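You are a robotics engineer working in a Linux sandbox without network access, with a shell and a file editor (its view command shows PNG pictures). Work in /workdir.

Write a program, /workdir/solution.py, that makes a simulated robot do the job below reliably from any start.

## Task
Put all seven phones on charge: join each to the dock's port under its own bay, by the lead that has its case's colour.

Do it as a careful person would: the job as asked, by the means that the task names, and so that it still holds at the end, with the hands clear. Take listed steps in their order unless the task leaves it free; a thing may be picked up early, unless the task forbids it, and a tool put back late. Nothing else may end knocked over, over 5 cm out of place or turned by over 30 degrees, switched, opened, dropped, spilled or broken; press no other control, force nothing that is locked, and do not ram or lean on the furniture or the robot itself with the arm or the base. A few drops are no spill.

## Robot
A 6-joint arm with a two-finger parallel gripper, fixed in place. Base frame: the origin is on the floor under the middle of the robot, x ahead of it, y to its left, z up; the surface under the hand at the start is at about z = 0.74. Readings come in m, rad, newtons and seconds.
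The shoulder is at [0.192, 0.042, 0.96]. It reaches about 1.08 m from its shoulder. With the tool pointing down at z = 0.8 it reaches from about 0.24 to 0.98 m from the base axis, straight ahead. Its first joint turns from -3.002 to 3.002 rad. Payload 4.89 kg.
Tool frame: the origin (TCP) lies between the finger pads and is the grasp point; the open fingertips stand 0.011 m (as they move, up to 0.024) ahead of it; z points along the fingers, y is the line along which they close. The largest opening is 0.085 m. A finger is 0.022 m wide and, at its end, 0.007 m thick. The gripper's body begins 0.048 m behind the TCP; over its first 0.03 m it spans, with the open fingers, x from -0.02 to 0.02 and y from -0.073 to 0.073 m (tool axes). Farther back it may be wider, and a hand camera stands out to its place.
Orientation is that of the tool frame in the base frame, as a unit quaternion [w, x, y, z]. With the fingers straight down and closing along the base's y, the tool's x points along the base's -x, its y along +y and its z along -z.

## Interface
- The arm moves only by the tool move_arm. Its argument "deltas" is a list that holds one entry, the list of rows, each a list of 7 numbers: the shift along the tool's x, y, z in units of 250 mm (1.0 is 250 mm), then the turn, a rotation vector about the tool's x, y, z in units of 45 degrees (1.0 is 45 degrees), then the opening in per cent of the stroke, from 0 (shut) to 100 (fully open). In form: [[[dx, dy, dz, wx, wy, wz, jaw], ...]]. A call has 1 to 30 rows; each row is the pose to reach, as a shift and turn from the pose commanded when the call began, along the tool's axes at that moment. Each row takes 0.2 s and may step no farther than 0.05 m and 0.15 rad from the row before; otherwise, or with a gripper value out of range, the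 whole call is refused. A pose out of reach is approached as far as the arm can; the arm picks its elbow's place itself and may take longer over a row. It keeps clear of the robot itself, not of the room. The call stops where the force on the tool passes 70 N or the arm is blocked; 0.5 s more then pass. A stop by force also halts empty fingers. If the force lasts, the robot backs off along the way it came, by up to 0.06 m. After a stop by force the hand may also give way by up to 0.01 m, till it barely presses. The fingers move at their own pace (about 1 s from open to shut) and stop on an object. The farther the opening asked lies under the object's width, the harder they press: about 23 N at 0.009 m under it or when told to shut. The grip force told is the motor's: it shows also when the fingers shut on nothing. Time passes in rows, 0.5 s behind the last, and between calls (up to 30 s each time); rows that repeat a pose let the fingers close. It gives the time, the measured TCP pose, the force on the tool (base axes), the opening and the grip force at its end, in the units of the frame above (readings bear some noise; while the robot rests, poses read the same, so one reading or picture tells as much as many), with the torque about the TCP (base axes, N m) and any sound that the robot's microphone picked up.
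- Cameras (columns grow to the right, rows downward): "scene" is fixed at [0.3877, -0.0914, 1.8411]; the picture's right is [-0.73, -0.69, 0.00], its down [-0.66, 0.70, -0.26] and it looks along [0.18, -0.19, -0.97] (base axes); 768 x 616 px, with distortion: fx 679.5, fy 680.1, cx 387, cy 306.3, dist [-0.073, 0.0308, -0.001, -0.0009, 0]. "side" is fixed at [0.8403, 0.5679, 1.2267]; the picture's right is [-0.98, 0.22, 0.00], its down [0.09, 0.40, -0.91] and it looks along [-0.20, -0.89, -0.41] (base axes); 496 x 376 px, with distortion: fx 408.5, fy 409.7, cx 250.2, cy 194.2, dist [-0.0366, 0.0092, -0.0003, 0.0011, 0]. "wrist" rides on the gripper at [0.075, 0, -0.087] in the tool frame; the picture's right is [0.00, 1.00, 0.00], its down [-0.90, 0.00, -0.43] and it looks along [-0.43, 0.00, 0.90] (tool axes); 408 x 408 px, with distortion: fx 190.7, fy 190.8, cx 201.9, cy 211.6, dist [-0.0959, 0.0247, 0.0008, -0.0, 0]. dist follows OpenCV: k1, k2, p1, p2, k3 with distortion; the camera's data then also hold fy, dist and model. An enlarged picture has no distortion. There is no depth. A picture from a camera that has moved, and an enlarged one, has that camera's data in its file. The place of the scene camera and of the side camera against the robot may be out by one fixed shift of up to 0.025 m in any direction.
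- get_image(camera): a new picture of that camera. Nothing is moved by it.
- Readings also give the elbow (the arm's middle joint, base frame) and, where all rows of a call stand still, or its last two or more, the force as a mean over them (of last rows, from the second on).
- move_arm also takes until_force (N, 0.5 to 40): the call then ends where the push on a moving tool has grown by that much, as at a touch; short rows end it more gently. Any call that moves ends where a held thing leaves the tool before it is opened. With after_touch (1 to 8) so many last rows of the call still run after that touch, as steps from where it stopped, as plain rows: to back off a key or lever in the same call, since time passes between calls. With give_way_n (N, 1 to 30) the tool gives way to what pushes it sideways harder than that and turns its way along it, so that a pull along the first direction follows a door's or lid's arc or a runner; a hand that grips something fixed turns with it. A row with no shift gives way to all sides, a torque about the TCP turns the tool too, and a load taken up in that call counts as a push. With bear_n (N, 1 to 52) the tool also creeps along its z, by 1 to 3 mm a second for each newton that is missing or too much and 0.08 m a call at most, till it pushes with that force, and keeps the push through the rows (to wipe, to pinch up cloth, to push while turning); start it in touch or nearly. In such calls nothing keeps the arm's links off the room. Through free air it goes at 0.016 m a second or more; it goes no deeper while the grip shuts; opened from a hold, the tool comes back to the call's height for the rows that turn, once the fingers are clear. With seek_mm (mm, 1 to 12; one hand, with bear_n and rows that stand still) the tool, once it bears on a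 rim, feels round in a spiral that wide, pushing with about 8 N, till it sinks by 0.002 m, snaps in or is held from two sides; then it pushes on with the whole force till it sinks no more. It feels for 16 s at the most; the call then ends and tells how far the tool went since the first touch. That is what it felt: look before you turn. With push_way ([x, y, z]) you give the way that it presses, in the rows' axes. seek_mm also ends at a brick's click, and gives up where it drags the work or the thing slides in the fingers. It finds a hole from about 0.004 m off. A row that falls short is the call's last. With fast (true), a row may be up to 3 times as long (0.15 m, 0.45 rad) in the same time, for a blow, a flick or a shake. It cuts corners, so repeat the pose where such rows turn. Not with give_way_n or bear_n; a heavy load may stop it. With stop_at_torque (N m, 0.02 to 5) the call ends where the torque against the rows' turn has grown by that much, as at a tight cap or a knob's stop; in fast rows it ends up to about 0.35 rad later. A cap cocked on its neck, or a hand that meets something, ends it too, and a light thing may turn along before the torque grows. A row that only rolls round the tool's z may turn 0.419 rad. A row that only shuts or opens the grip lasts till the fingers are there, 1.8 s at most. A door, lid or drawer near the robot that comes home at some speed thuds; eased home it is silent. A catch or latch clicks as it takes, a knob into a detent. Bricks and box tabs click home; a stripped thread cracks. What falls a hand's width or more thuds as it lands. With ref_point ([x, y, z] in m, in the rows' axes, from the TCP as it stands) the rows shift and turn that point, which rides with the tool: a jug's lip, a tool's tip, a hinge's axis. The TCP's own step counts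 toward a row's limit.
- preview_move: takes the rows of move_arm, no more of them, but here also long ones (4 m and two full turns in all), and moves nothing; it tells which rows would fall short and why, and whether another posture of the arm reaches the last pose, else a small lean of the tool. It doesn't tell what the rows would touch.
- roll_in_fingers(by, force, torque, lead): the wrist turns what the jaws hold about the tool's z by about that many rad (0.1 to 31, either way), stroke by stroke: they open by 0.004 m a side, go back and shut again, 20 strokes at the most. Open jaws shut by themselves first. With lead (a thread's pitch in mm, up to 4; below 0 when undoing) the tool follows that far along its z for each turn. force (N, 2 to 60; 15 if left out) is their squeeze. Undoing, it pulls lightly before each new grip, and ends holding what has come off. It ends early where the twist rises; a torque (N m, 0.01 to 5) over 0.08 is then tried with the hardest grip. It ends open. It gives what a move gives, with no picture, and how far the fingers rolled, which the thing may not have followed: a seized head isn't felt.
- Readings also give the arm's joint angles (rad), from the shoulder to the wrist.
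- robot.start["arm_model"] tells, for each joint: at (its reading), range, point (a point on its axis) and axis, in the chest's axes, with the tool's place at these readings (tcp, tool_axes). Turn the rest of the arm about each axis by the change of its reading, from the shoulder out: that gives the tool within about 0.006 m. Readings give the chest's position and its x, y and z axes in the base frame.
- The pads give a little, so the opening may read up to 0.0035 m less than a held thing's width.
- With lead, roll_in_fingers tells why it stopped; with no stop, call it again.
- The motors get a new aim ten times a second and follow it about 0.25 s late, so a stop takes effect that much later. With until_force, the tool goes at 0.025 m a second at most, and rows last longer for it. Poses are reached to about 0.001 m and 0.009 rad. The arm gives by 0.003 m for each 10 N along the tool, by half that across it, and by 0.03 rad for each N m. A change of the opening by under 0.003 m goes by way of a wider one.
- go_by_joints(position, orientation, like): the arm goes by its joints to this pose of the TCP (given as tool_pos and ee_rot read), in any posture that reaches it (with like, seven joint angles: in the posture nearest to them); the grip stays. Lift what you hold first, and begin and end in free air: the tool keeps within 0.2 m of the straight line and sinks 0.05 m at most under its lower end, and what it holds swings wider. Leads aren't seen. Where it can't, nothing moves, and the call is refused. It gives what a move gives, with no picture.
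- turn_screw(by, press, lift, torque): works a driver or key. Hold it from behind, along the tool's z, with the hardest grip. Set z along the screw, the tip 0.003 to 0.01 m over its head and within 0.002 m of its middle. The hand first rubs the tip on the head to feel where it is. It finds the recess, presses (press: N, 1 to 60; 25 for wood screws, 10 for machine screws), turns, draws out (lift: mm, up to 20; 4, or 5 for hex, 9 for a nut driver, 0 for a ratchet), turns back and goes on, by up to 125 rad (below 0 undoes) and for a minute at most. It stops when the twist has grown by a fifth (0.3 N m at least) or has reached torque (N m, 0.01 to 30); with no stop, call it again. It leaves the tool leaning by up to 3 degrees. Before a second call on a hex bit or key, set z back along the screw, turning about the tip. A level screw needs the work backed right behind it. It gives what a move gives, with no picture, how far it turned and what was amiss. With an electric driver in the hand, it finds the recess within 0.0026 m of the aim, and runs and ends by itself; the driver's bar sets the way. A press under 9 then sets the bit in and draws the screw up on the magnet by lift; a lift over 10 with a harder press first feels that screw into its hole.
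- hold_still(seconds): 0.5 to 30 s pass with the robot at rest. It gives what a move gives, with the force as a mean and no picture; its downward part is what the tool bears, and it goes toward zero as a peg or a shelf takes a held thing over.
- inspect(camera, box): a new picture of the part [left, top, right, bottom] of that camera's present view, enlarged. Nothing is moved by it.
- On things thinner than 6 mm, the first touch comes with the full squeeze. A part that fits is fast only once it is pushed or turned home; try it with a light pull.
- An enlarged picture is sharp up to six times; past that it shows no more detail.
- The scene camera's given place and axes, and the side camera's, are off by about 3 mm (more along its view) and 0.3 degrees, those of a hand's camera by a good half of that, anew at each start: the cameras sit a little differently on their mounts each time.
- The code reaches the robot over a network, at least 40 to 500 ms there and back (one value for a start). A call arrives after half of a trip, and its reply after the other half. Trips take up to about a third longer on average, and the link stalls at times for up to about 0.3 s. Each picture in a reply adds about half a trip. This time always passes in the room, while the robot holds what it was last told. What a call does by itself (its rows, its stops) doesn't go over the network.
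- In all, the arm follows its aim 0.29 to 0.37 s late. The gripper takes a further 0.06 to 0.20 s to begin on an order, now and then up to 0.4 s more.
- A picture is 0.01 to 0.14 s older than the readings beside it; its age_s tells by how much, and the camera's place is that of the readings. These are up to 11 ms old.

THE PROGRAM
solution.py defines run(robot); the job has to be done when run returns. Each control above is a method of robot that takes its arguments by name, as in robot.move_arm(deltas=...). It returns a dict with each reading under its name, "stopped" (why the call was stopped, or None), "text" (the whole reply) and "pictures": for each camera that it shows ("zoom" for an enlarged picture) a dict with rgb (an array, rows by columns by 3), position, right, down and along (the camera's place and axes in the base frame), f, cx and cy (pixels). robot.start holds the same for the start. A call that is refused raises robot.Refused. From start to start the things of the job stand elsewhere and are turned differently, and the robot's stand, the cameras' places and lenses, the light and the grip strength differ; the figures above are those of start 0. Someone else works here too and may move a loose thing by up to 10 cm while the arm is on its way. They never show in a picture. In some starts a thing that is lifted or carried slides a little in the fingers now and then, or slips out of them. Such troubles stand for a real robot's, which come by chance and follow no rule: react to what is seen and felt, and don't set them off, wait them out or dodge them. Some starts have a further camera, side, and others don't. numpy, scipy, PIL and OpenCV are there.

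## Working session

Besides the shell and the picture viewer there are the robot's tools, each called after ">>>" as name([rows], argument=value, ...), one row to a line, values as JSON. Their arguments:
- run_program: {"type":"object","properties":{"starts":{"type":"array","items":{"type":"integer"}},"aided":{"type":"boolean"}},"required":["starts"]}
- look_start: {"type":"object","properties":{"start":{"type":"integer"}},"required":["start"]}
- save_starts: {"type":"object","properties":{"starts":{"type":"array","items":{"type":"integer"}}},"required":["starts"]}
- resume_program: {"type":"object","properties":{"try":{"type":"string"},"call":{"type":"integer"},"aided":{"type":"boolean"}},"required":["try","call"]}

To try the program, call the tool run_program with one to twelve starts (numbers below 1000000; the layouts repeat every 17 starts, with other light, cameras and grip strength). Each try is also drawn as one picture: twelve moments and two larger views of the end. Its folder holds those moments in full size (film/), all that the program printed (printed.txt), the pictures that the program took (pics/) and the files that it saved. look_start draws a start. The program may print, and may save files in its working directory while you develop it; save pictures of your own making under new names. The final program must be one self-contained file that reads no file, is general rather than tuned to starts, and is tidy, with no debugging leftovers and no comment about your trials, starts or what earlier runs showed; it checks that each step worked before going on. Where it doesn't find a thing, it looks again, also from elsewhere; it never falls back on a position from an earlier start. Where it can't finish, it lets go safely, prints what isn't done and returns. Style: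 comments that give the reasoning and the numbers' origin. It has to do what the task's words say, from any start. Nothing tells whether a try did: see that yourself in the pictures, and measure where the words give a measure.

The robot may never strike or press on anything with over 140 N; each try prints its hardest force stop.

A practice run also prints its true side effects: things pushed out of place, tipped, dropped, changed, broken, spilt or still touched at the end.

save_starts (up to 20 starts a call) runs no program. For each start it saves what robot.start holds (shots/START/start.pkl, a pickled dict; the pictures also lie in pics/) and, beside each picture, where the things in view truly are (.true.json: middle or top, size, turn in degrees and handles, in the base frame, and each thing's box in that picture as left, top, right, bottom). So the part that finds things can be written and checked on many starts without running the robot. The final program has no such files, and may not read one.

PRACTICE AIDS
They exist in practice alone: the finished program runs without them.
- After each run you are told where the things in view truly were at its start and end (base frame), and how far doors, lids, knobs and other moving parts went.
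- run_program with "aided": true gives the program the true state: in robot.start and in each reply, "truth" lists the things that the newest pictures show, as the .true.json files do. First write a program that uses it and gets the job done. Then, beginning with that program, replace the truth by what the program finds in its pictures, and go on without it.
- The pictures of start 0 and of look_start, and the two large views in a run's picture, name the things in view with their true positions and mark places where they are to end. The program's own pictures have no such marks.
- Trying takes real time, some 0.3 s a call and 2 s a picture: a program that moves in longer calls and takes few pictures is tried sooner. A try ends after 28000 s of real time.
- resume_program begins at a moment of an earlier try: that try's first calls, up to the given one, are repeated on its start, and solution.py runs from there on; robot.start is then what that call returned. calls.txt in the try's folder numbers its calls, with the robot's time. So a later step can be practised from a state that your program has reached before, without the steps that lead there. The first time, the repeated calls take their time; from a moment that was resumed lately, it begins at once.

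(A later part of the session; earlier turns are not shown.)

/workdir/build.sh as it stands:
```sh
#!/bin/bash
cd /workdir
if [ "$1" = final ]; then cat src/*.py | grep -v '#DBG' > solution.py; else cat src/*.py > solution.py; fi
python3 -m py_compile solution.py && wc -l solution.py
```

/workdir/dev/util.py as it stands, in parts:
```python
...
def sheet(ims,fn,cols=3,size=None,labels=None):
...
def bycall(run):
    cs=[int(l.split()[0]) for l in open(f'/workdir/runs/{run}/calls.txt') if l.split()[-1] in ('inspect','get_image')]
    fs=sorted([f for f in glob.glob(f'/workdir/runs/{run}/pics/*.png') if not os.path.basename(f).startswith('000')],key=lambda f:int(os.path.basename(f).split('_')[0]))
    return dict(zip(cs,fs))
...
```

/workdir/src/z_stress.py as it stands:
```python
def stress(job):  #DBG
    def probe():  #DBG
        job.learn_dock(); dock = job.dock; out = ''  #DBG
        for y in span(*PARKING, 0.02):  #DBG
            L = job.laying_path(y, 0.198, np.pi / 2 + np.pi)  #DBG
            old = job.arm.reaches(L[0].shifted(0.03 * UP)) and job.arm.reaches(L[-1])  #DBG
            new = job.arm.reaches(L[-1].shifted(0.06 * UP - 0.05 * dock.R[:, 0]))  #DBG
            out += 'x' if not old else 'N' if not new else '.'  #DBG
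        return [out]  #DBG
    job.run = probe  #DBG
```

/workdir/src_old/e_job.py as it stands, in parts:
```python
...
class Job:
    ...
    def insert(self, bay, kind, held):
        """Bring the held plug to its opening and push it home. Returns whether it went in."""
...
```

>>> run_program(starts=[1,9,16])

```text
start 1: the program ran to its end; ended at 38 s after 63 calls; force stops 0; side effects: none; picture: runs/037_start1/film.png
truly, at the start (base frame, m): green charging lead middle [0.498, -0.152, 0.742]; green wide plug middle [0.556, -0.237, 0.744], turned -133.0 degrees; green small plug middle [0.586, -0.205, 0.743], turned -133.0 degrees; orange charging lead middle [0.595, -0.017, 0.743]; orange wide plug middle [0.685, -0.068, 0.744], turned -107.0 degrees; orange small plug middle [0.699, -0.025, 0.743], turned -107.0 degrees; purple charging lead middle [0.593, -0.06, 0.743]; purple wide plug middle [0.615, -0.16, 0.744], turned -154.0 degrees; purple small plug middle [0.655, -0.142, 0.743], turned -154.0 degrees; white charging lead middle [0.338, -0.298, 0.742]; white wide plug middle [0.41, -0.373, 0.744], turned -124.0 degrees; white small plug middle [0.434, -0.336, 0.743], turned -124.0 degrees; red charging lead middle [0.434, -0.259, 0.742]; red wide plug middle [0.505, -0.334, 0.744], turned -124.0 degrees; red small plug middle [0.529, -0.298, 0.743], turned -124.0 degrees; blue charging lead middle [0.207, -0.428, 0.742]
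truly, at the end (base frame, m): green charging lead middle [0.498, -0.152, 0.742]; green wide plug middle [0.556, -0.237, 0.744], turned -133.0 degrees; green small plug middle [0.586, -0.205, 0.743], turned -133.0 degrees; orange charging lead middle [0.595, -0.017, 0.743]; orange wide plug middle [0.685, -0.068, 0.744], turned -107.0 degrees; orange small plug middle [0.699, -0.025, 0.743], turned -107.0 degrees; purple charging lead middle [0.593, -0.06, 0.743]; purple wide plug middle [0.615, -0.16, 0.744], turned -154.0 degrees; purple small plug middle [0.655, -0.142, 0.743], turned -154.0 degrees; white charging lead middle [0.338, -0.298, 0.742]; white wide plug middle [0.41, -0.373, 0.744], turned -124.0 degrees; white small plug middle [0.434, -0.336, 0.743], turned -124.0 degrees; red charging lead middle [0.434, -0.259, 0.742]; red wide plug middle [0.505, -0.334, 0.744], turned -124.0 degrees; red small plug middle [0.529, -0.298, 0.743], turned -124.0 degrees; blue charging lead middle [0.207, -0.428, 0.742]
Not done: NNNNNNN..............................................
36 4 {'calls': 63}

start 9: the program ran to its end; ended at 35 s after 47 calls; force stops 0; side effects: none; picture: runs/037_start9/film.png
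truly, at the start (base frame, m): green charging lead middle [0.336, -0.389, 0.742]; green wide plug middle [0.41, -0.46, 0.744], turned -121.0 degrees; green small plug middle [0.433, -0.422, 0.743], turned -121.0 degrees; orange charging lead middle [0.696, -0.267, 0.742]; orange wide plug middle [0.717, -0.369, 0.744], turned -156.0 degrees; orange small plug middle [0.757, -0.351, 0.743], turned -156.0 degrees; purple charging lead middle [0.475, -0.369, 0.742]; purple wide plug middle [0.54, -0.449, 0.744], turned -128.0 degrees; purple small plug middle [0.567, -0.414, 0.743], turned -128.0 degrees; white charging lead middle [0.285, -0.491, 0.743]; white wide plug middle [0.305, -0.593, 0.744], turned -156.0 degrees; white small plug middle [0.344, -0.574, 0.743], turned -157.0 degrees; red charging lead middle [0.282, -0.46, 0.744]; red wide plug middle [0.362, -0.526, 0.744], turned -116.0 degrees; red small plug middle [0.382, -0.487, 0.743], turned -121.0 degrees; blue charging lead middle [0.09, -0.781, 0.742]
truly, at the end (base frame, m): green charging lead middle [0.336, -0.389, 0.742]; green wide plug middle [0.41, -0.46, 0.744], turned -121.0 degrees; green small plug middle [0.433, -0.422, 0.743], turned -121.0 degrees; orange charging lead middle [0.696, -0.267, 0.742]; orange wide plug middle [0.717, -0.369, 0.744], turned -156.0 degrees; orange small plug middle [0.757, -0.351, 0.743], turned -156.0 degrees; purple charging lead middle [0.475, -0.369, 0.742]; purple wide plug middle [0.54, -0.449, 0.744], turned -128.0 degrees; purple small plug middle [0.567, -0.414, 0.743], turned -128.0 degrees; white charging lead middle [0.285, -0.491, 0.743]; white wide plug middle [0.305, -0.593, 0.744], turned -156.0 degrees; white small plug middle [0.344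, -0.574, 0.743], turned -157.0 degrees; red charging lead middle [0.282, -0.46, 0.744]; red wide plug middle [0.362, -0.526, 0.744], turned -116.0 degrees; red small plug middle [0.382, -0.487, 0.743], turned -121.0 degrees; blue charging lead middle [0.09, -0.781, 0.742]
Not done: xxxxxxxxxxxxx........................................
31 5 {'calls': 47}

start 16: the program ran to its end; ended at 41 s after 39 calls; force stops 0; side effects: none; picture: runs/037_start16/film.png
truly, at the start (base frame, m): green charging lead middle [0.563, -0.164, 0.742]; green wide plug middle [0.579, -0.262, 0.744], turned -167.0 degrees; green small plug middle [0.621, -0.252, 0.743], turned -167.0 degrees; orange charging lead middle [0.649, -0.034, 0.742]; orange wide plug middle [0.71, -0.118, 0.744], turned -132.0 degrees; orange small plug middle [0.739, -0.085, 0.743], turned -132.0 degrees; purple charging lead middle [0.581, -0.088, 0.742]; purple wide plug middle [0.612, -0.187, 0.744], turned -150.0 degrees; purple small plug middle [0.65, -0.165, 0.743], turned -150.0 degrees; white charging lead middle [0.413, -0.325, 0.743]; white wide plug middle [0.46, -0.418, 0.744], turned -141.0 degrees; white small plug middle [0.493, -0.388, 0.743], turned -143.0 degrees; red charging lead middle [0.404, -0.266, 0.743]; red wide plug middle [0.484, -0.33, 0.744], turned -116.0 degrees; red small plug middle [0.504, -0.293, 0.743], turned -117.0 degrees; blue charging lead middle [0.3, -0.48, 0.742]
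truly, at the end (base frame, m): green charging lead middle [0.563, -0.164, 0.742]; green wide plug middle [0.579, -0.262, 0.744], turned -167.0 degrees; green small plug middle [0.621, -0.252, 0.743], turned -167.0 degrees; orange charging lead middle [0.649, -0.034, 0.742]; orange wide plug middle [0.71, -0.118, 0.744], turned -132.0 degrees; orange small plug middle [0.739, -0.085, 0.743], turned -132.0 degrees; purple charging lead middle [0.581, -0.088, 0.742]; purple wide plug middle [0.612, -0.187, 0.744], turned -150.0 degrees; purple small plug middle [0.65, -0.165, 0.743], turned -150.0 degrees; white charging lead middle [0.413, -0.325, 0.743]; white wide plug middle [0.46, -0.418, 0.744], turned -141.0 degrees; white small plug middle [0.493, -0.388, 0.743], turned -143.0 degrees; red charging lead middle [0.404, -0.266, 0.743]; red wide plug middle [0.484, -0.33, 0.744], turned -116.0 degrees; red small plug middle [0.504, -0.293, 0.743], turned -117.0 degrees; blue charging lead middle [0.3, -0.48, 0.742]
Not done: .....................................................
33 5 {'calls': 39}
```

```bash
cd /workdir && echo 'def stress(job): pass  #DBG' > src/z_stress.py && ./build.sh final && cmp solution.py final_037.py && rm -rf src_038 && cp -r src src_038 && python3 - <<'EOF'
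import ast,re,collections
s=open('/workdir/solution.py').read(); t=ast.parse(s)
names=[n.name for n in ast.walk(t) if isinstance(n,(ast.FunctionDef,ast.ClassDef))]+[x.id for n in t.body if isinstance(n,ast.Assign) for x in ast.walk(n.targets[0]) if isinstance(x,ast.Name)]
print('unused:',[n for n in names if len(re.findall(r'\b'+n+r'\b',s))<2])
EOF
```

```text
1540 solution.py
unused: ['__mul__']
```

>>> run_program(starts=[295,296,297,298,299,300,303,306,307,308,309,311])

```text
start 295: the program ran to its end; ended at 885 s after 350 calls; force stops 0; side effects: none; picture: runs/038_start295/film.png
truly, at the start (base frame, m): green charging lead middle [0.652, -0.14, 0.742]; green wide plug middle [0.68, -0.243, 0.744], turned -153.0 degrees; green small plug middle [0.716, -0.216, 0.743], turned -154.0 degrees; orange charging lead middle [0.731, -0.001, 0.742]; orange wide plug middle [0.809, -0.069, 0.744], turned -119.0 degrees; orange small plug middle [0.83, -0.03, 0.743], turned -119.0 degrees; purple charging lead middle [0.667, -0.06, 0.742]; purple wide plug middle [0.715, -0.147, 0.744], turned -138.0 degrees; purple small plug middle [0.746, -0.129, 0.743], turned -138.0 degrees; white charging lead middle [0.501, -0.212, 0.743]; white wide plug middle [0.543, -0.307, 0.745], turned -145.0 degrees; white small plug middle [0.578, -0.28, 0.743], turned -143.0 degrees; red charging lead middle [0.541, -0.301, 0.743]; red wide plug middle [0.615, -0.375, 0.744], turned -124.0 degrees; red small plug middle [0.637, -0.337, 0.743], turned -125.0 degrees; blue charging lead middle [0.299, -0.459, 0.742]
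truly, at the end (base frame, m): green charging lead middle [0.806, -0.095, 0.764]; green wide plug middle [0.862, -0.178, 0.764], turned -135.0 degrees; green small plug middle [0.882, -0.155, 0.799], turned -135.0 degrees; orange charging lead middle [0.744, -0.157, 0.764]; orange wide plug middle [0.8, -0.24, 0.764], turned -135.0 degrees; orange small plug middle [0.82, -0.218, 0.799], turned -135.0 degrees; purple charging lead middle [0.681, -0.219, 0.765]; purple wide plug middle [0.738, -0.302, 0.764], turned -135.0 degrees; purple small plug middle [0.758, -0.28, 0.799], turned -135.0 degrees; white charging lead middle [0.619, -0.282, 0.764]; white wide plug middle [0.676, -0.364, 0.764], turned -135.0 degrees; white small plug middle [0.696, -0.342, 0.799], turned -135.0 degrees; red charging lead middle [0.556, -0.345, 0.764]; red wide plug middle [0.614, -0.427, 0.764], turned -135.0 degrees; red small plug middle [0.633, -0.404, 0.799], turned -135.0 degrees; blue charging lead middle [0.496, -0.405, 0.765]
All seven phones are connected.

start 296: the program ran to its end; ended at 899 s after 356 calls; force stops 0; side effects: none; picture: runs/038_start296/film.png
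truly, at the start (base frame, m): green charging lead middle [0.689, -0.186, 0.742]; green wide plug middle [0.749, -0.27, 0.744], turned -132.0 degrees; green small plug middle [0.779, -0.237, 0.743], turned -132.0 degrees; orange charging lead middle [0.821, -0.058, 0.743]; orange wide plug middle [0.911, -0.11, 0.744], turned -107.0 degrees; orange small plug middle [0.923, -0.067, 0.743], turned -110.0 degrees; purple charging lead middle [0.774, -0.048, 0.744]; purple wide plug middle [0.785, -0.15, 0.744], turned -161.0 degrees; purple small plug middle [0.826, -0.138, 0.744], turned -161.0 degrees; white charging lead middle [0.574, -0.336, 0.742]; white wide plug middle [0.622, -0.429, 0.744], turned -139.0 degrees; white small plug middle [0.655, -0.399, 0.743], turned -139.0 degrees; red charging lead middle [0.571, -0.233, 0.742]; red wide plug middle [0.624, -0.322, 0.744], turned -137.0 degrees; red small plug middle [0.656, -0.291, 0.743], turned -137.0 degrees; blue charging lead middle [0.424, -0.489, 0.742]
truly, at the end (base frame, m): green charging lead middle [0.842, -0.13, 0.765]; green wide plug middle [0.898, -0.213, 0.764], turned -135.0 degrees; green small plug middle [0.918, -0.19, 0.799], turned -135.0 degrees; orange charging lead middle [0.779, -0.192, 0.765]; orange wide plug middle [0.836, -0.275, 0.764], turned -135.0 degrees; orange small plug middle [0.856, -0.253, 0.799], turned -135.0 degrees; purple charging lead middle [0.718, -0.254, 0.764]; purple wide plug middle [0.774, -0.337, 0.764], turned -135.0 degrees; purple small plug middle [0.793, -0.315, 0.799], turned -135.0 degrees; white charging lead middle [0.655, -0.317, 0.764]; white wide plug middle [0.711, -0.399, 0.764], turned -135.0 degrees; white small plug middle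 [0.731, -0.377, 0.799], turned -135.0 degrees; red charging lead middle [0.593, -0.379, 0.765]; red wide plug middle [0.649, -0.462, 0.764], turned -135.0 degrees; red small plug middle [0.669, -0.44, 0.799], turned -135.0 degrees; blue charging lead middle [0.531, -0.44, 0.764]
All seven phones are connected.

start 297: the program ran to its end; ended at 937 s after 362 calls; force stops 0; side effects: none; picture: runs/038_start297/film.png
truly, at the start (base frame, m): green charging lead middle [0.685, -0.202, 0.742]; green wide plug middle [0.757, -0.276, 0.744], turned -123.0 degrees; green small plug middle [0.781, -0.239, 0.743], turned -123.0 degrees; orange charging lead middle [0.927, -0.097, 0.742]; orange wide plug middle [1.015, -0.152, 0.744], turned -110.0 degrees; orange small plug middle [1.029, -0.111, 0.743], turned -110.0 degrees; purple charging lead middle [0.749, -0.093, 0.742]; purple wide plug middle [0.802, -0.182, 0.744], turned -137.0 degrees; purple small plug middle [0.834, -0.152, 0.743], turned -137.0 degrees; white charging lead middle [0.517, -0.29, 0.742]; white wide plug middle [0.588, -0.365, 0.744], turned -124.0 degrees; white small plug middle [0.612, -0.328, 0.743], turned -124.0 degrees; red charging lead middle [0.617, -0.293, 0.742]; red wide plug middle [0.68, -0.377, 0.744], turned -125.0 degrees; red small plug middle [0.706, -0.341, 0.743], turned -125.0 degrees; blue charging lead middle [0.392, -0.499, 0.742]
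truly, at the end (base frame, m): green charging lead middle [0.842, -0.13, 0.765]; green wide plug middle [0.898, -0.213, 0.765], turned -135.0 degrees; green small plug middle [0.918, -0.191, 0.799], turned -135.0 degrees; orange charging lead middle [0.78, -0.191, 0.765]; orange wide plug middle [0.836, -0.275, 0.764], turned -135.0 degrees; orange small plug middle [0.856, -0.253, 0.799], turned -135.0 degrees; purple charging lead middle [0.717, -0.254, 0.765]; purple wide plug middle [0.773, -0.337, 0.764], turned -135.0 degrees; purple small plug middle [0.794, -0.315, 0.799], turned -135.0 degrees; white charging lead middle [0.655, -0.317, 0.764]; white wide plug middle [0.711, -0.4, 0.764], turned -135.0 degrees; white small plug middle [0.731, -0.377, 0.799], turned -135.0 degrees; red charging lead middle [0.602, -0.372, 0.764]; red wide plug middle [0.649, -0.462, 0.764], turned -135.0 degrees; red small plug middle [0.669, -0.44, 0.799], turned -135.0 degrees; blue charging lead middle [0.531, -0.44, 0.764]
All seven phones are connected.

start 298: the program ran to its end; ended at 1003 s after 420 calls; force stops 0; side effects: none; picture: runs/038_start298/film.png
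truly, at the start (base frame, m): green charging lead middle [0.336, -0.389, 0.742]; green wide plug middle [0.41, -0.46, 0.744], turned -121.0 degrees; green small plug middle [0.433, -0.422, 0.743], turned -121.0 degrees; orange charging lead middle [0.696, -0.267, 0.742]; orange wide plug middle [0.717, -0.369, 0.744], turned -156.0 degrees; orange small plug middle [0.757, -0.351, 0.743], turned -156.0 degrees; purple charging lead middle [0.475, -0.369, 0.742]; purple wide plug middle [0.54, -0.449, 0.744], turned -128.0 degrees; purple small plug middle [0.567, -0.414, 0.743], turned -128.0 degrees; white charging lead middle [0.285, -0.491, 0.743]; white wide plug middle [0.305, -0.593, 0.744], turned -156.0 degrees; white small plug middle [0.344, -0.574, 0.743], turned -157.0 degrees; red charging lead middle [0.282, -0.46, 0.744]; red wide plug middle [0.362, -0.526, 0.744], turned -116.0 degrees; red small plug middle [0.382, -0.487, 0.743], turned -121.0 degrees; blue charging lead middle [0.09, -0.781, 0.742]
truly, at the end (base frame, m): green charging lead middle [0.559, -0.342, 0.764]; green wide plug middle [0.615, -0.425, 0.764], turned -135.0 degrees; green small plug middle [0.635, -0.402, 0.799], turned -135.0 degrees; orange charging lead middle [0.498, -0.403, 0.765]; orange wide plug middle [0.553, -0.487, 0.764], turned -135.0 degrees; orange small plug middle [0.573, -0.465, 0.799], turned -135.0 degrees; purple charging lead middle [0.435, -0.466, 0.765]; purple wide plug middle [0.491, -0.55, 0.764], turned -135.0 degrees; purple small plug middle [0.511, -0.527, 0.799], turned -135.0 degrees; white charging lead middle [0.374, -0.528, 0.764]; white wide plug middle [0.429, -0.612, 0.764], turned -135.0 degrees; white small plug middle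 [0.449, -0.589, 0.799], turned -135.0 degrees; red charging lead middle [0.31, -0.591, 0.764]; red wide plug middle [0.366, -0.674, 0.764], turned -135.0 degrees; red small plug middle [0.386, -0.652, 0.799], turned -135.0 degrees; blue charging lead middle [0.249, -0.652, 0.764]
All seven phones are connected.

start 299: the program ran to its end; ended at 1108 s after 380 calls; force stops 0; side effects: none; picture: runs/038_start299/film.png
truly, at the start (base frame, m): green charging lead middle [0.618, -0.124, 0.742]; green wide plug middle [0.657, -0.22, 0.744], turned -146.0 degrees; green small plug middle [0.693, -0.195, 0.743], turned -146.0 degrees; orange charging lead middle [0.7, 0.003, 0.742]; orange wide plug middle [0.78, -0.062, 0.744], turned -117.0 degrees; orange small plug middle [0.8, -0.023, 0.743], turned -117.0 degrees; purple charging lead middle [0.741, -0.106, 0.742]; purple wide plug middle [0.833, -0.153, 0.744], turned -105.0 degrees; purple small plug middle [0.844, -0.111, 0.743], turned -105.0 degrees; white charging lead middle [0.475, -0.251, 0.743]; white wide plug middle [0.557, -0.314, 0.744], turned -115.0 degrees; white small plug middle [0.575, -0.274, 0.744], turned -116.0 degrees; red charging lead middle [0.55, -0.256, 0.742]; red wide plug middle [0.624, -0.328, 0.744], turned -122.0 degrees; red small plug middle [0.647, -0.291, 0.743], turned -122.0 degrees; blue charging lead middle [0.368, -0.408, 0.743]
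truly, at the end (base frame, m): green charging lead middle [0.806, -0.095, 0.765]; green wide plug middle [0.862, -0.177, 0.764], turned -135.0 degrees; green small plug middle [0.882, -0.155, 0.799], turned -135.0 degrees; orange charging lead middle [0.745, -0.156, 0.765]; orange wide plug middle [0.8, -0.24, 0.764], turned -135.0 degrees; orange small plug middle [0.821, -0.217, 0.799], turned -135.0 degrees; purple charging lead middle [0.683, -0.218, 0.764]; purple wide plug middle [0.738, -0.302, 0.764], turned -135.0 degrees; purple small plug middle [0.758, -0.279, 0.799], turned -135.0 degrees; white charging lead middle [0.62, -0.282, 0.765]; white wide plug middle [0.676, -0.364, 0.764], turned -135.0 degrees; white small plug middle [0.696, -0.342, 0.799], turned -135.0 degrees; red charging lead middle [0.557, -0.344, 0.764]; red wide plug middle [0.614, -0.426, 0.764], turned -135.0 degrees; red small plug middle [0.634, -0.404, 0.799], turned -135.0 degrees; blue charging lead middle [0.496, -0.405, 0.765]
All seven phones are connected.

start 300: the program ran to its end; ended at 928 s after 352 calls; force stops 0; side effects: none; picture: runs/038_start300/film.png
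truly, at the start (base frame, m): green charging lead middle [0.591, -0.196, 0.742]; green wide plug middle [0.647, -0.279, 0.744], turned -127.0 degrees; green small plug middle [0.684, -0.248, 0.743], turned -133.0 degrees; orange charging lead middle [0.674, -0.077, 0.742]; orange wide plug middle [0.768, -0.12, 0.744], turned -105.0 degrees; orange small plug middle [0.777, -0.077, 0.743], turned -103.0 degrees; purple charging lead middle [0.595, -0.088, 0.743]; purple wide plug middle [0.672, -0.158, 0.744], turned -123.0 degrees; purple small plug middle [0.685, -0.13, 0.744], turned -128.0 degrees; white charging lead middle [0.439, -0.317, 0.743]; white wide plug middle [0.506, -0.395, 0.744], turned -127.0 degrees; white small plug middle [0.534, -0.361, 0.743], turned -127.0 degrees; red charging lead middle [0.52, -0.175, 0.743]; red wide plug middle [0.55, -0.275, 0.744], turned -154.0 degrees; red small plug middle [0.586, -0.253, 0.744], turned -150.0 degrees; blue charging lead middle [0.251, -0.401, 0.742]
truly, at the end (base frame, m): green charging lead middle [0.736, -0.095, 0.764]; green wide plug middle [0.792, -0.177, 0.764], turned -135.0 degrees; green small plug middle [0.812, -0.155, 0.799], turned -135.0 degrees; orange charging lead middle [0.674, -0.156, 0.765]; orange wide plug middle [0.729, -0.24, 0.764], turned -135.0 degrees; orange small plug middle [0.75, -0.217, 0.799], turned -135.0 degrees; purple charging lead middle [0.611, -0.219, 0.765]; purple wide plug middle [0.667, -0.302, 0.764], turned -135.0 degrees; purple small plug middle [0.687, -0.28, 0.799], turned -135.0 degrees; white charging lead middle [0.549, -0.282, 0.764]; white wide plug middle [0.605, -0.364, 0.764], turned -135.0 degrees; white small plug middle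 [0.625, -0.342, 0.799], turned -135.0 degrees; red charging lead middle [0.486, -0.344, 0.765]; red wide plug middle [0.543, -0.427, 0.764], turned -135.0 degrees; red small plug middle [0.563, -0.404, 0.799], turned -135.0 degrees; blue charging lead middle [0.425, -0.405, 0.764]
All seven phones are connected.

start 303: the program ran to its end; ended at 1116 s after 402 calls; force stops 0; side effects: none; picture: runs/038_start303/film.png
truly, at the start (base frame, m): green charging lead middle [0.639, -0.155, 0.742]; green wide plug middle [0.687, -0.246, 0.744], turned -140.0 degrees; green small plug middle [0.72, -0.218, 0.743], turned -140.0 degrees; orange charging lead middle [0.708, 0.006, 0.742]; orange wide plug middle [0.773, -0.075, 0.744], turned -129.0 degrees; orange small plug middle [0.8, -0.041, 0.743], turned -129.0 degrees; purple charging lead middle [0.528, -0.105, 0.74]; purple wide plug middle [0.603, -0.181, 0.744], turned -125.0 degrees; purple small plug middle [0.619, -0.142, 0.744], turned -128.0 degrees; white charging lead middle [0.532, -0.301, 0.743]; white wide plug middle [0.582, -0.393, 0.744], turned -142.0 degrees; white small plug middle [0.613, -0.363, 0.744], turned -140.0 degrees; red charging lead middle [0.569, -0.273, 0.743]; red wide plug middle [0.648, -0.338, 0.744], turned -118.0 degrees; red small plug middle [0.669, -0.3, 0.743], turned -118.0 degrees; blue charging lead middle [0.365, -0.284, 0.742]
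truly, at the end (base frame, m): green charging lead middle [0.806, -0.096, 0.764]; green wide plug middle [0.862, -0.178, 0.764], turned -135.0 degrees; green small plug middle [0.882, -0.156, 0.799], turned -135.0 degrees; orange charging lead middle [0.744, -0.157, 0.765]; orange wide plug middle [0.8, -0.24, 0.764], turned -135.0 degrees; orange small plug middle [0.82, -0.218, 0.799], turned -135.0 degrees; purple charging lead middle [0.682, -0.219, 0.764]; purple wide plug middle [0.738, -0.302, 0.764], turned -135.0 degrees; purple small plug middle [0.758, -0.28, 0.799], turned -135.0 degrees; white charging lead middle [0.62, -0.282, 0.764]; white wide plug middle [0.675, -0.365, 0.764], turned -135.0 degrees; white small plug middle [0.696, -0.342, 0.799], turned -135.0 degrees; red charging lead middle [0.554, -0.348, 0.764]; red wide plug middle [0.613, -0.427, 0.764], turned -135.0 degrees; red small plug middle [0.633, -0.405, 0.799], turned -135.0 degrees; blue charging lead middle [0.496, -0.405, 0.764]
All seven phones are connected.

start 306: the program ran to its end; ended at 978 s after 394 calls; force stops 0; side effects: none; picture: runs/038_start306/film.png
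truly, at the start (base frame, m): green charging lead middle [0.671, -0.099, 0.742]; green wide plug middle [0.675, -0.202, 0.744], turned -166.0 degrees; green small plug middle [0.717, -0.191, 0.743], turned -166.0 degrees; orange charging lead middle [0.709, 0.063, 0.743]; orange wide plug middle [0.736, -0.037, 0.744], turned -152.0 degrees; orange small plug middle [0.776, -0.017, 0.743], turned -152.0 degrees; purple charging lead middle [0.73, -0.04, 0.742]; purple wide plug middle [0.79, -0.124, 0.744], turned -132.0 degrees; purple small plug middle [0.82, -0.092, 0.743], turned -132.0 degrees; white charging lead middle [0.467, -0.225, 0.743]; white wide plug middle [0.498, -0.324, 0.744], turned -150.0 degrees; white small plug middle [0.536, -0.301, 0.743], turned -150.0 degrees; red charging lead middle [0.502, -0.169, 0.743]; red wide plug middle [0.587, -0.228, 0.744], turned -113.0 degrees; red small plug middle [0.604, -0.187, 0.743], turned -113.0 degrees; blue charging lead middle [0.331, -0.397, 0.744]
truly, at the end (base frame, m): green charging lead middle [0.771, -0.059, 0.765]; green wide plug middle [0.827, -0.142, 0.764], turned -135.0 degrees; green small plug middle [0.847, -0.12, 0.799], turned -135.0 degrees; orange charging lead middle [0.709, -0.121, 0.765]; orange wide plug middle [0.765, -0.204, 0.764], turned -135.0 degrees; orange small plug middle [0.785, -0.182, 0.799], turned -135.0 degrees; purple charging lead middle [0.647, -0.182, 0.764]; purple wide plug middle [0.703, -0.267, 0.764], turned -135.0 degrees; purple small plug middle [0.723, -0.244, 0.799], turned -135.0 degrees; white charging lead middle [0.585, -0.246, 0.764]; white wide plug middle [0.64, -0.329, 0.764], turned -135.0 degrees; white small plug middle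 [0.661, -0.306, 0.799], turned -135.0 degrees; red charging lead middle [0.522, -0.309, 0.764]; red wide plug middle [0.578, -0.391, 0.764], turned -135.0 degrees; red small plug middle [0.598, -0.369, 0.799], turned -135.0 degrees; blue charging lead middle [0.461, -0.37, 0.765]
All seven phones are connected.

start 307: the program ran to its end; ended at 912 s after 358 calls; force stops 0; side effects: none; picture: runs/038_start307/film.png
truly, at the start (base frame, m): green charging lead middle [0.498, -0.152, 0.742]; green wide plug middle [0.557, -0.237, 0.744], turned -133.0 degrees; green small plug middle [0.586, -0.204, 0.743], turned -133.0 degrees; orange charging lead middle [0.595, -0.017, 0.743]; orange wide plug middle [0.685, -0.067, 0.744], turned -107.0 degrees; orange small plug middle [0.699, -0.024, 0.743], turned -107.0 degrees; purple charging lead middle [0.593, -0.059, 0.743]; purple wide plug middle [0.615, -0.16, 0.744], turned -154.0 degrees; purple small plug middle [0.655, -0.142, 0.743], turned -154.0 degrees; white charging lead middle [0.339, -0.298, 0.742]; white wide plug middle [0.41, -0.373, 0.744], turned -124.0 degrees; white small plug middle [0.434, -0.336, 0.743], turned -124.0 degrees; red charging lead middle [0.434, -0.259, 0.742]; red wide plug middle [0.505, -0.334, 0.744], turned -124.0 degrees; red small plug middle [0.529, -0.298, 0.743], turned -124.0 degrees; blue charging lead middle [0.207, -0.428, 0.742]
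truly, at the end (base frame, m): green charging lead middle [0.665, -0.094, 0.765]; green wide plug middle [0.721, -0.177, 0.764], turned -135.0 degrees; green small plug middle [0.741, -0.155, 0.799], turned -135.0 degrees; orange charging lead middle [0.603, -0.156, 0.765]; orange wide plug middle [0.659, -0.24, 0.764], turned -135.0 degrees; orange small plug middle [0.679, -0.217, 0.799], turned -135.0 degrees; purple charging lead middle [0.539, -0.22, 0.765]; purple wide plug middle [0.597, -0.302, 0.764], turned -135.0 degrees; purple small plug middle [0.617, -0.279, 0.799], turned -135.0 degrees; white charging lead middle [0.478, -0.282, 0.764]; white wide plug middle [0.535, -0.364, 0.764], turned -135.0 degrees; white small plug middle [0.555, -0.342, 0.799], turned -135.0 degrees; red charging lead middle [0.416, -0.344, 0.765]; red wide plug middle [0.472, -0.426, 0.764], turned -135.0 degrees; red small plug middle [0.493, -0.404, 0.799], turned -135.0 degrees; blue charging lead middle [0.355, -0.405, 0.764]
All seven phones are connected.

start 308: the program ran to its end; ended at 909 s after 376 calls; force stops 0; side effects: none; picture: runs/038_start308/film.png
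truly, at the start (base frame, m): green charging lead middle [0.611, -0.112, 0.742]; green wide plug middle [0.632, -0.213, 0.744], turned -156.0 degrees; green small plug middle [0.672, -0.195, 0.743], turned -156.0 degrees; orange charging lead middle [0.77, -0.076, 0.742]; orange wide plug middle [0.865, -0.117, 0.744], turned -101.0 degrees; orange small plug middle [0.873, -0.073, 0.743], turned -101.0 degrees; purple charging lead middle [0.679, -0.166, 0.742]; purple wide plug middle [0.71, -0.261, 0.744], turned -105.0 degrees; purple small plug middle [0.721, -0.218, 0.743], turned -105.0 degrees; white charging lead middle [0.473, -0.288, 0.742]; white wide plug middle [0.564, -0.337, 0.744], turned -106.0 degrees; white small plug middle [0.576, -0.295, 0.743], turned -106.0 degrees; red charging lead middle [0.604, -0.248, 0.742]; red wide plug middle [0.63, -0.348, 0.744], turned -153.0 degrees; red small plug middle [0.669, -0.328, 0.743], turned -153.0 degrees; blue charging lead middle [0.374, -0.623, 0.742]
truly, at the end (base frame, m): green charging lead middle [0.807, -0.094, 0.764]; green wide plug middle [0.863, -0.177, 0.764], turned -135.0 degrees; green small plug middle [0.883, -0.155, 0.799], turned -135.0 degrees; orange charging lead middle [0.748, -0.152, 0.766]; orange wide plug middle [0.8, -0.24, 0.764], turned -135.0 degrees; orange small plug middle [0.82, -0.217, 0.799], turned -135.0 degrees; purple charging lead middle [0.74, -0.212, 0.768]; purple wide plug middle [0.738, -0.302, 0.764], turned -135.0 degrees; purple small plug middle [0.758, -0.28, 0.799], turned -135.0 degrees; white charging lead middle [0.62, -0.282, 0.764]; white wide plug middle [0.676, -0.364, 0.764], turned -135.0 degrees; white small plug middle [0.696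, -0.342, 0.799], turned -135.0 degrees; red charging lead middle [0.557, -0.344, 0.765]; red wide plug middle [0.614, -0.426, 0.764], turned -135.0 degrees; red small plug middle [0.634, -0.404, 0.799], turned -135.0 degrees; blue charging lead middle [0.496, -0.405, 0.765]
All seven phones are connected.

start 309: the program ran to its end; ended at 910 s after 360 calls; force stops 0; side effects: none; picture: runs/038_start309/film.png
truly, at the start (base frame, m): green charging lead middle [0.487, -0.12, 0.742]; green wide plug middle [0.535, -0.215, 0.744], turned -144.0 degrees; green small plug middle [0.558, -0.187, 0.743], turned -147.0 degrees; orange charging lead middle [0.693, -0.014, 0.742]; orange wide plug middle [0.748, -0.102, 0.744], turned -136.0 degrees; orange small plug middle [0.779, -0.071, 0.743], turned -136.0 degrees; purple charging lead middle [0.577, -0.128, 0.742]; purple wide plug middle [0.628, -0.219, 0.744], turned -139.0 degrees; purple small plug middle [0.661, -0.189, 0.743], turned -139.0 degrees; white charging lead middle [0.366, -0.266, 0.742]; white wide plug middle [0.408, -0.361, 0.744], turned -144.0 degrees; white small plug middle [0.443, -0.335, 0.743], turned -144.0 degrees; red charging lead middle [0.458, -0.196, 0.742]; red wide plug middle [0.496, -0.291, 0.744], turned -148.0 degrees; red small plug middle [0.515, -0.279, 0.743], turned -154.0 degrees; blue charging lead middle [0.197, -0.514, 0.742]
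truly, at the end (base frame, m): green charging lead middle [0.665, -0.095, 0.764]; green wide plug middle [0.721, -0.178, 0.764], turned -135.0 degrees; green small plug middle [0.741, -0.155, 0.799], turned -135.0 degrees; orange charging lead middle [0.603, -0.156, 0.765]; orange wide plug middle [0.659, -0.24, 0.764], turned -135.0 degrees; orange small plug middle [0.679, -0.218, 0.799], turned -135.0 degrees; purple charging lead middle [0.54, -0.219, 0.765]; purple wide plug middle [0.597, -0.302, 0.764], turned -135.0 degrees; purple small plug middle [0.617, -0.28, 0.799], turned -135.0 degrees; white charging lead middle [0.478, -0.282, 0.764]; white wide plug middle [0.534, -0.364, 0.764], turned -135.0 degrees; white small plug middle [0.554, -0.342, 0.799], turned -135.0 degrees; red charging lead middle [0.415, -0.344, 0.764]; red wide plug middle [0.472, -0.427, 0.764], turned -135.0 degrees; red small plug middle [0.492, -0.405, 0.799], turned -135.0 degrees; blue charging lead middle [0.354, -0.405, 0.764]
All seven phones are connected.

start 311: the program ran to its end; ended at 951 s after 351 calls; force stops 0; side effects: none; picture: runs/038_start311/film.png
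truly, at the start (base frame, m): green charging lead middle [0.554, -0.104, 0.743]; green wide plug middle [0.565, -0.209, 0.744], turned -167.0 degrees; green small plug middle [0.592, -0.194, 0.744], turned -171.0 degrees; orange charging lead middle [0.811, -0.037, 0.742]; orange wide plug middle [0.88, -0.114, 0.744], turned -126.0 degrees; orange small plug middle [0.906, -0.078, 0.743], turned -126.0 degrees; purple charging lead middle [0.621, -0.139, 0.744]; purple wide plug middle [0.655, -0.236, 0.744], turned -151.0 degrees; purple small plug middle [0.693, -0.214, 0.743], turned -149.0 degrees; white charging lead middle [0.468, -0.295, 0.742]; white wide plug middle [0.497, -0.394, 0.744], turned -151.0 degrees; white small plug middle [0.536, -0.372, 0.743], turned -151.0 degrees; red charging lead middle [0.518, -0.213, 0.742]; red wide plug middle [0.578, -0.286, 0.744], turned -143.0 degrees; red small plug middle [0.613, -0.259, 0.743], turned -143.0 degrees; blue charging lead middle [0.317, -0.476, 0.742]
truly, at the end (base frame, m): green charging lead middle [0.736, -0.095, 0.764]; green wide plug middle [0.792, -0.177, 0.764], turned -135.0 degrees; green small plug middle [0.812, -0.155, 0.799], turned -135.0 degrees; orange charging lead middle [0.673, -0.156, 0.765]; orange wide plug middle [0.73, -0.24, 0.764], turned -135.0 degrees; orange small plug middle [0.75, -0.217, 0.799], turned -135.0 degrees; purple charging lead middle [0.611, -0.219, 0.765]; purple wide plug middle [0.667, -0.302, 0.764], turned -135.0 degrees; purple small plug middle [0.687, -0.28, 0.799], turned -135.0 degrees; white charging lead middle [0.55, -0.281, 0.763]; white wide plug middle [0.605, -0.364, 0.763], turned -135.0 degrees; white small plug middle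 [0.625, -0.342, 0.799], turned -135.0 degrees; red charging lead middle [0.471, -0.368, 0.765]; red wide plug middle [0.543, -0.426, 0.764], turned -135.0 degrees; red small plug middle [0.563, -0.404, 0.799], turned -135.0 degrees; blue charging lead middle [0.425, -0.405, 0.764]
All seven phones are connected.
```

```bash
cd /workdir && cat > dev/last.py <<'EOF'
import sys,glob; sys.path.insert(0,'/workdir/dev')
from util import *
runs=sorted(os.path.basename(r) for r in glob.glob('/workdir/runs/%s_start*'%sys.argv[1]))
for half,name in ((runs[:6],'s'),(runs[6:],'t')):
    ims=[];lb=[]
    for r in half:
        B=bycall(r); cs=list(B)
        kinds=''
        for c in cs[8:]:
            z=json.load(open(B[c][:-4]+'.json'))['position'][2]-0.739
            kinds+='s' if z>0.33 else 'C' if z>0.225 else 'n' if z>0.19 else 'R'
        print(r,'checks',kinds.count('C'),'roll looks',kinds.count('R'),kinds)
        for c in cs[-7:]: ims.append(cv2.imread(B[c])[:,:,::-1]); lb.append(r[-3:])
    sheet(ims,name,7,(250,250),lb)
EOF
python3 dev/last.py 038
```

```text
038_start295 checks 21 roll looks 1 ssssnssnssnsnCnCnssnCnCnssnssnCnCnsnsnCnCnsnCnCnssnRCnCnssnCnCCCCCCCC
038_start296 checks 21 roll looks 0 ssssnsssssnssnsnCnCnssnCnCnssnssnCnCnssnsnCnCnssnCnCnsnCnCnsnCnCCCCCCCC
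038_start297 checks 21 roll looks 1 sssssnssnssnsnRCnCnssnCnCnssnssnCnCnsnCnCnssnssnCnnCnsnCnCnssnCnCCCCCCCC
038_start298 checks 21 roll looks 1 ssssnssnssnCnCnssnRCnCnssnssnCnCsssnsnCnCnsnssnCnCnssnssnCnCnssnCnCCCCCCCC
038_start299 checks 21 roll looks 0 ssssnssnssnsnCnCnssnCnCnssnssnssnCnCnssnCnCnssnssnssnCnCnsnCnCnssnCnCCCCCCCC
038_start300 checks 21 roll looks 0 ssssnssnssnssnssnCnCnssnCnCnssnCnCnssnsnCnCnssnCnCnsnCnCnssnCnCCCCCCCC
038_start303 checks 21 roll looks 0 ssssnssnsnssnsssnssnCnCnssnCnCnssnssnCnCnsnCnCssnssnssnssnCnCnssnCnCnssnCnCCCCCCCC
038_start306 checks 21 roll looks 1 ssssnsnssnsnRCnCnssnCnCnssnssnCnnCnsnCnCnssssnssnCnCnssnssnsnCnCnssnCnCCCCCCCC
038_start307 checks 21 roll looks 0 ssssnssnsnsnCnCnssnCnCnssnssnCnCnsnCnCnssnssnCnCnsnCnCnsnCnCCCCCCCC
038_start308 checks 21 roll looks 0 ssssnssnssnssnCnCnssnCnnCnssnssnCnCnsnCnCnsnssnCnCnsssnssnCnCnssnCnCCCCCCCC
038_start309 checks 21 roll looks 0 ssssnsnssnsnCnCnssnCnCnssnssnCnCnsnCnCnssnssnCnCnssnCnCnssnCnCCCCCCCC
038_start311 checks 21 roll looks 0 ssssnssnssnssnCnCnssnCnCnssnssnCnCnsnCnCnssnCnCnssnsnCnCnsnCnCCCCCCCC
```

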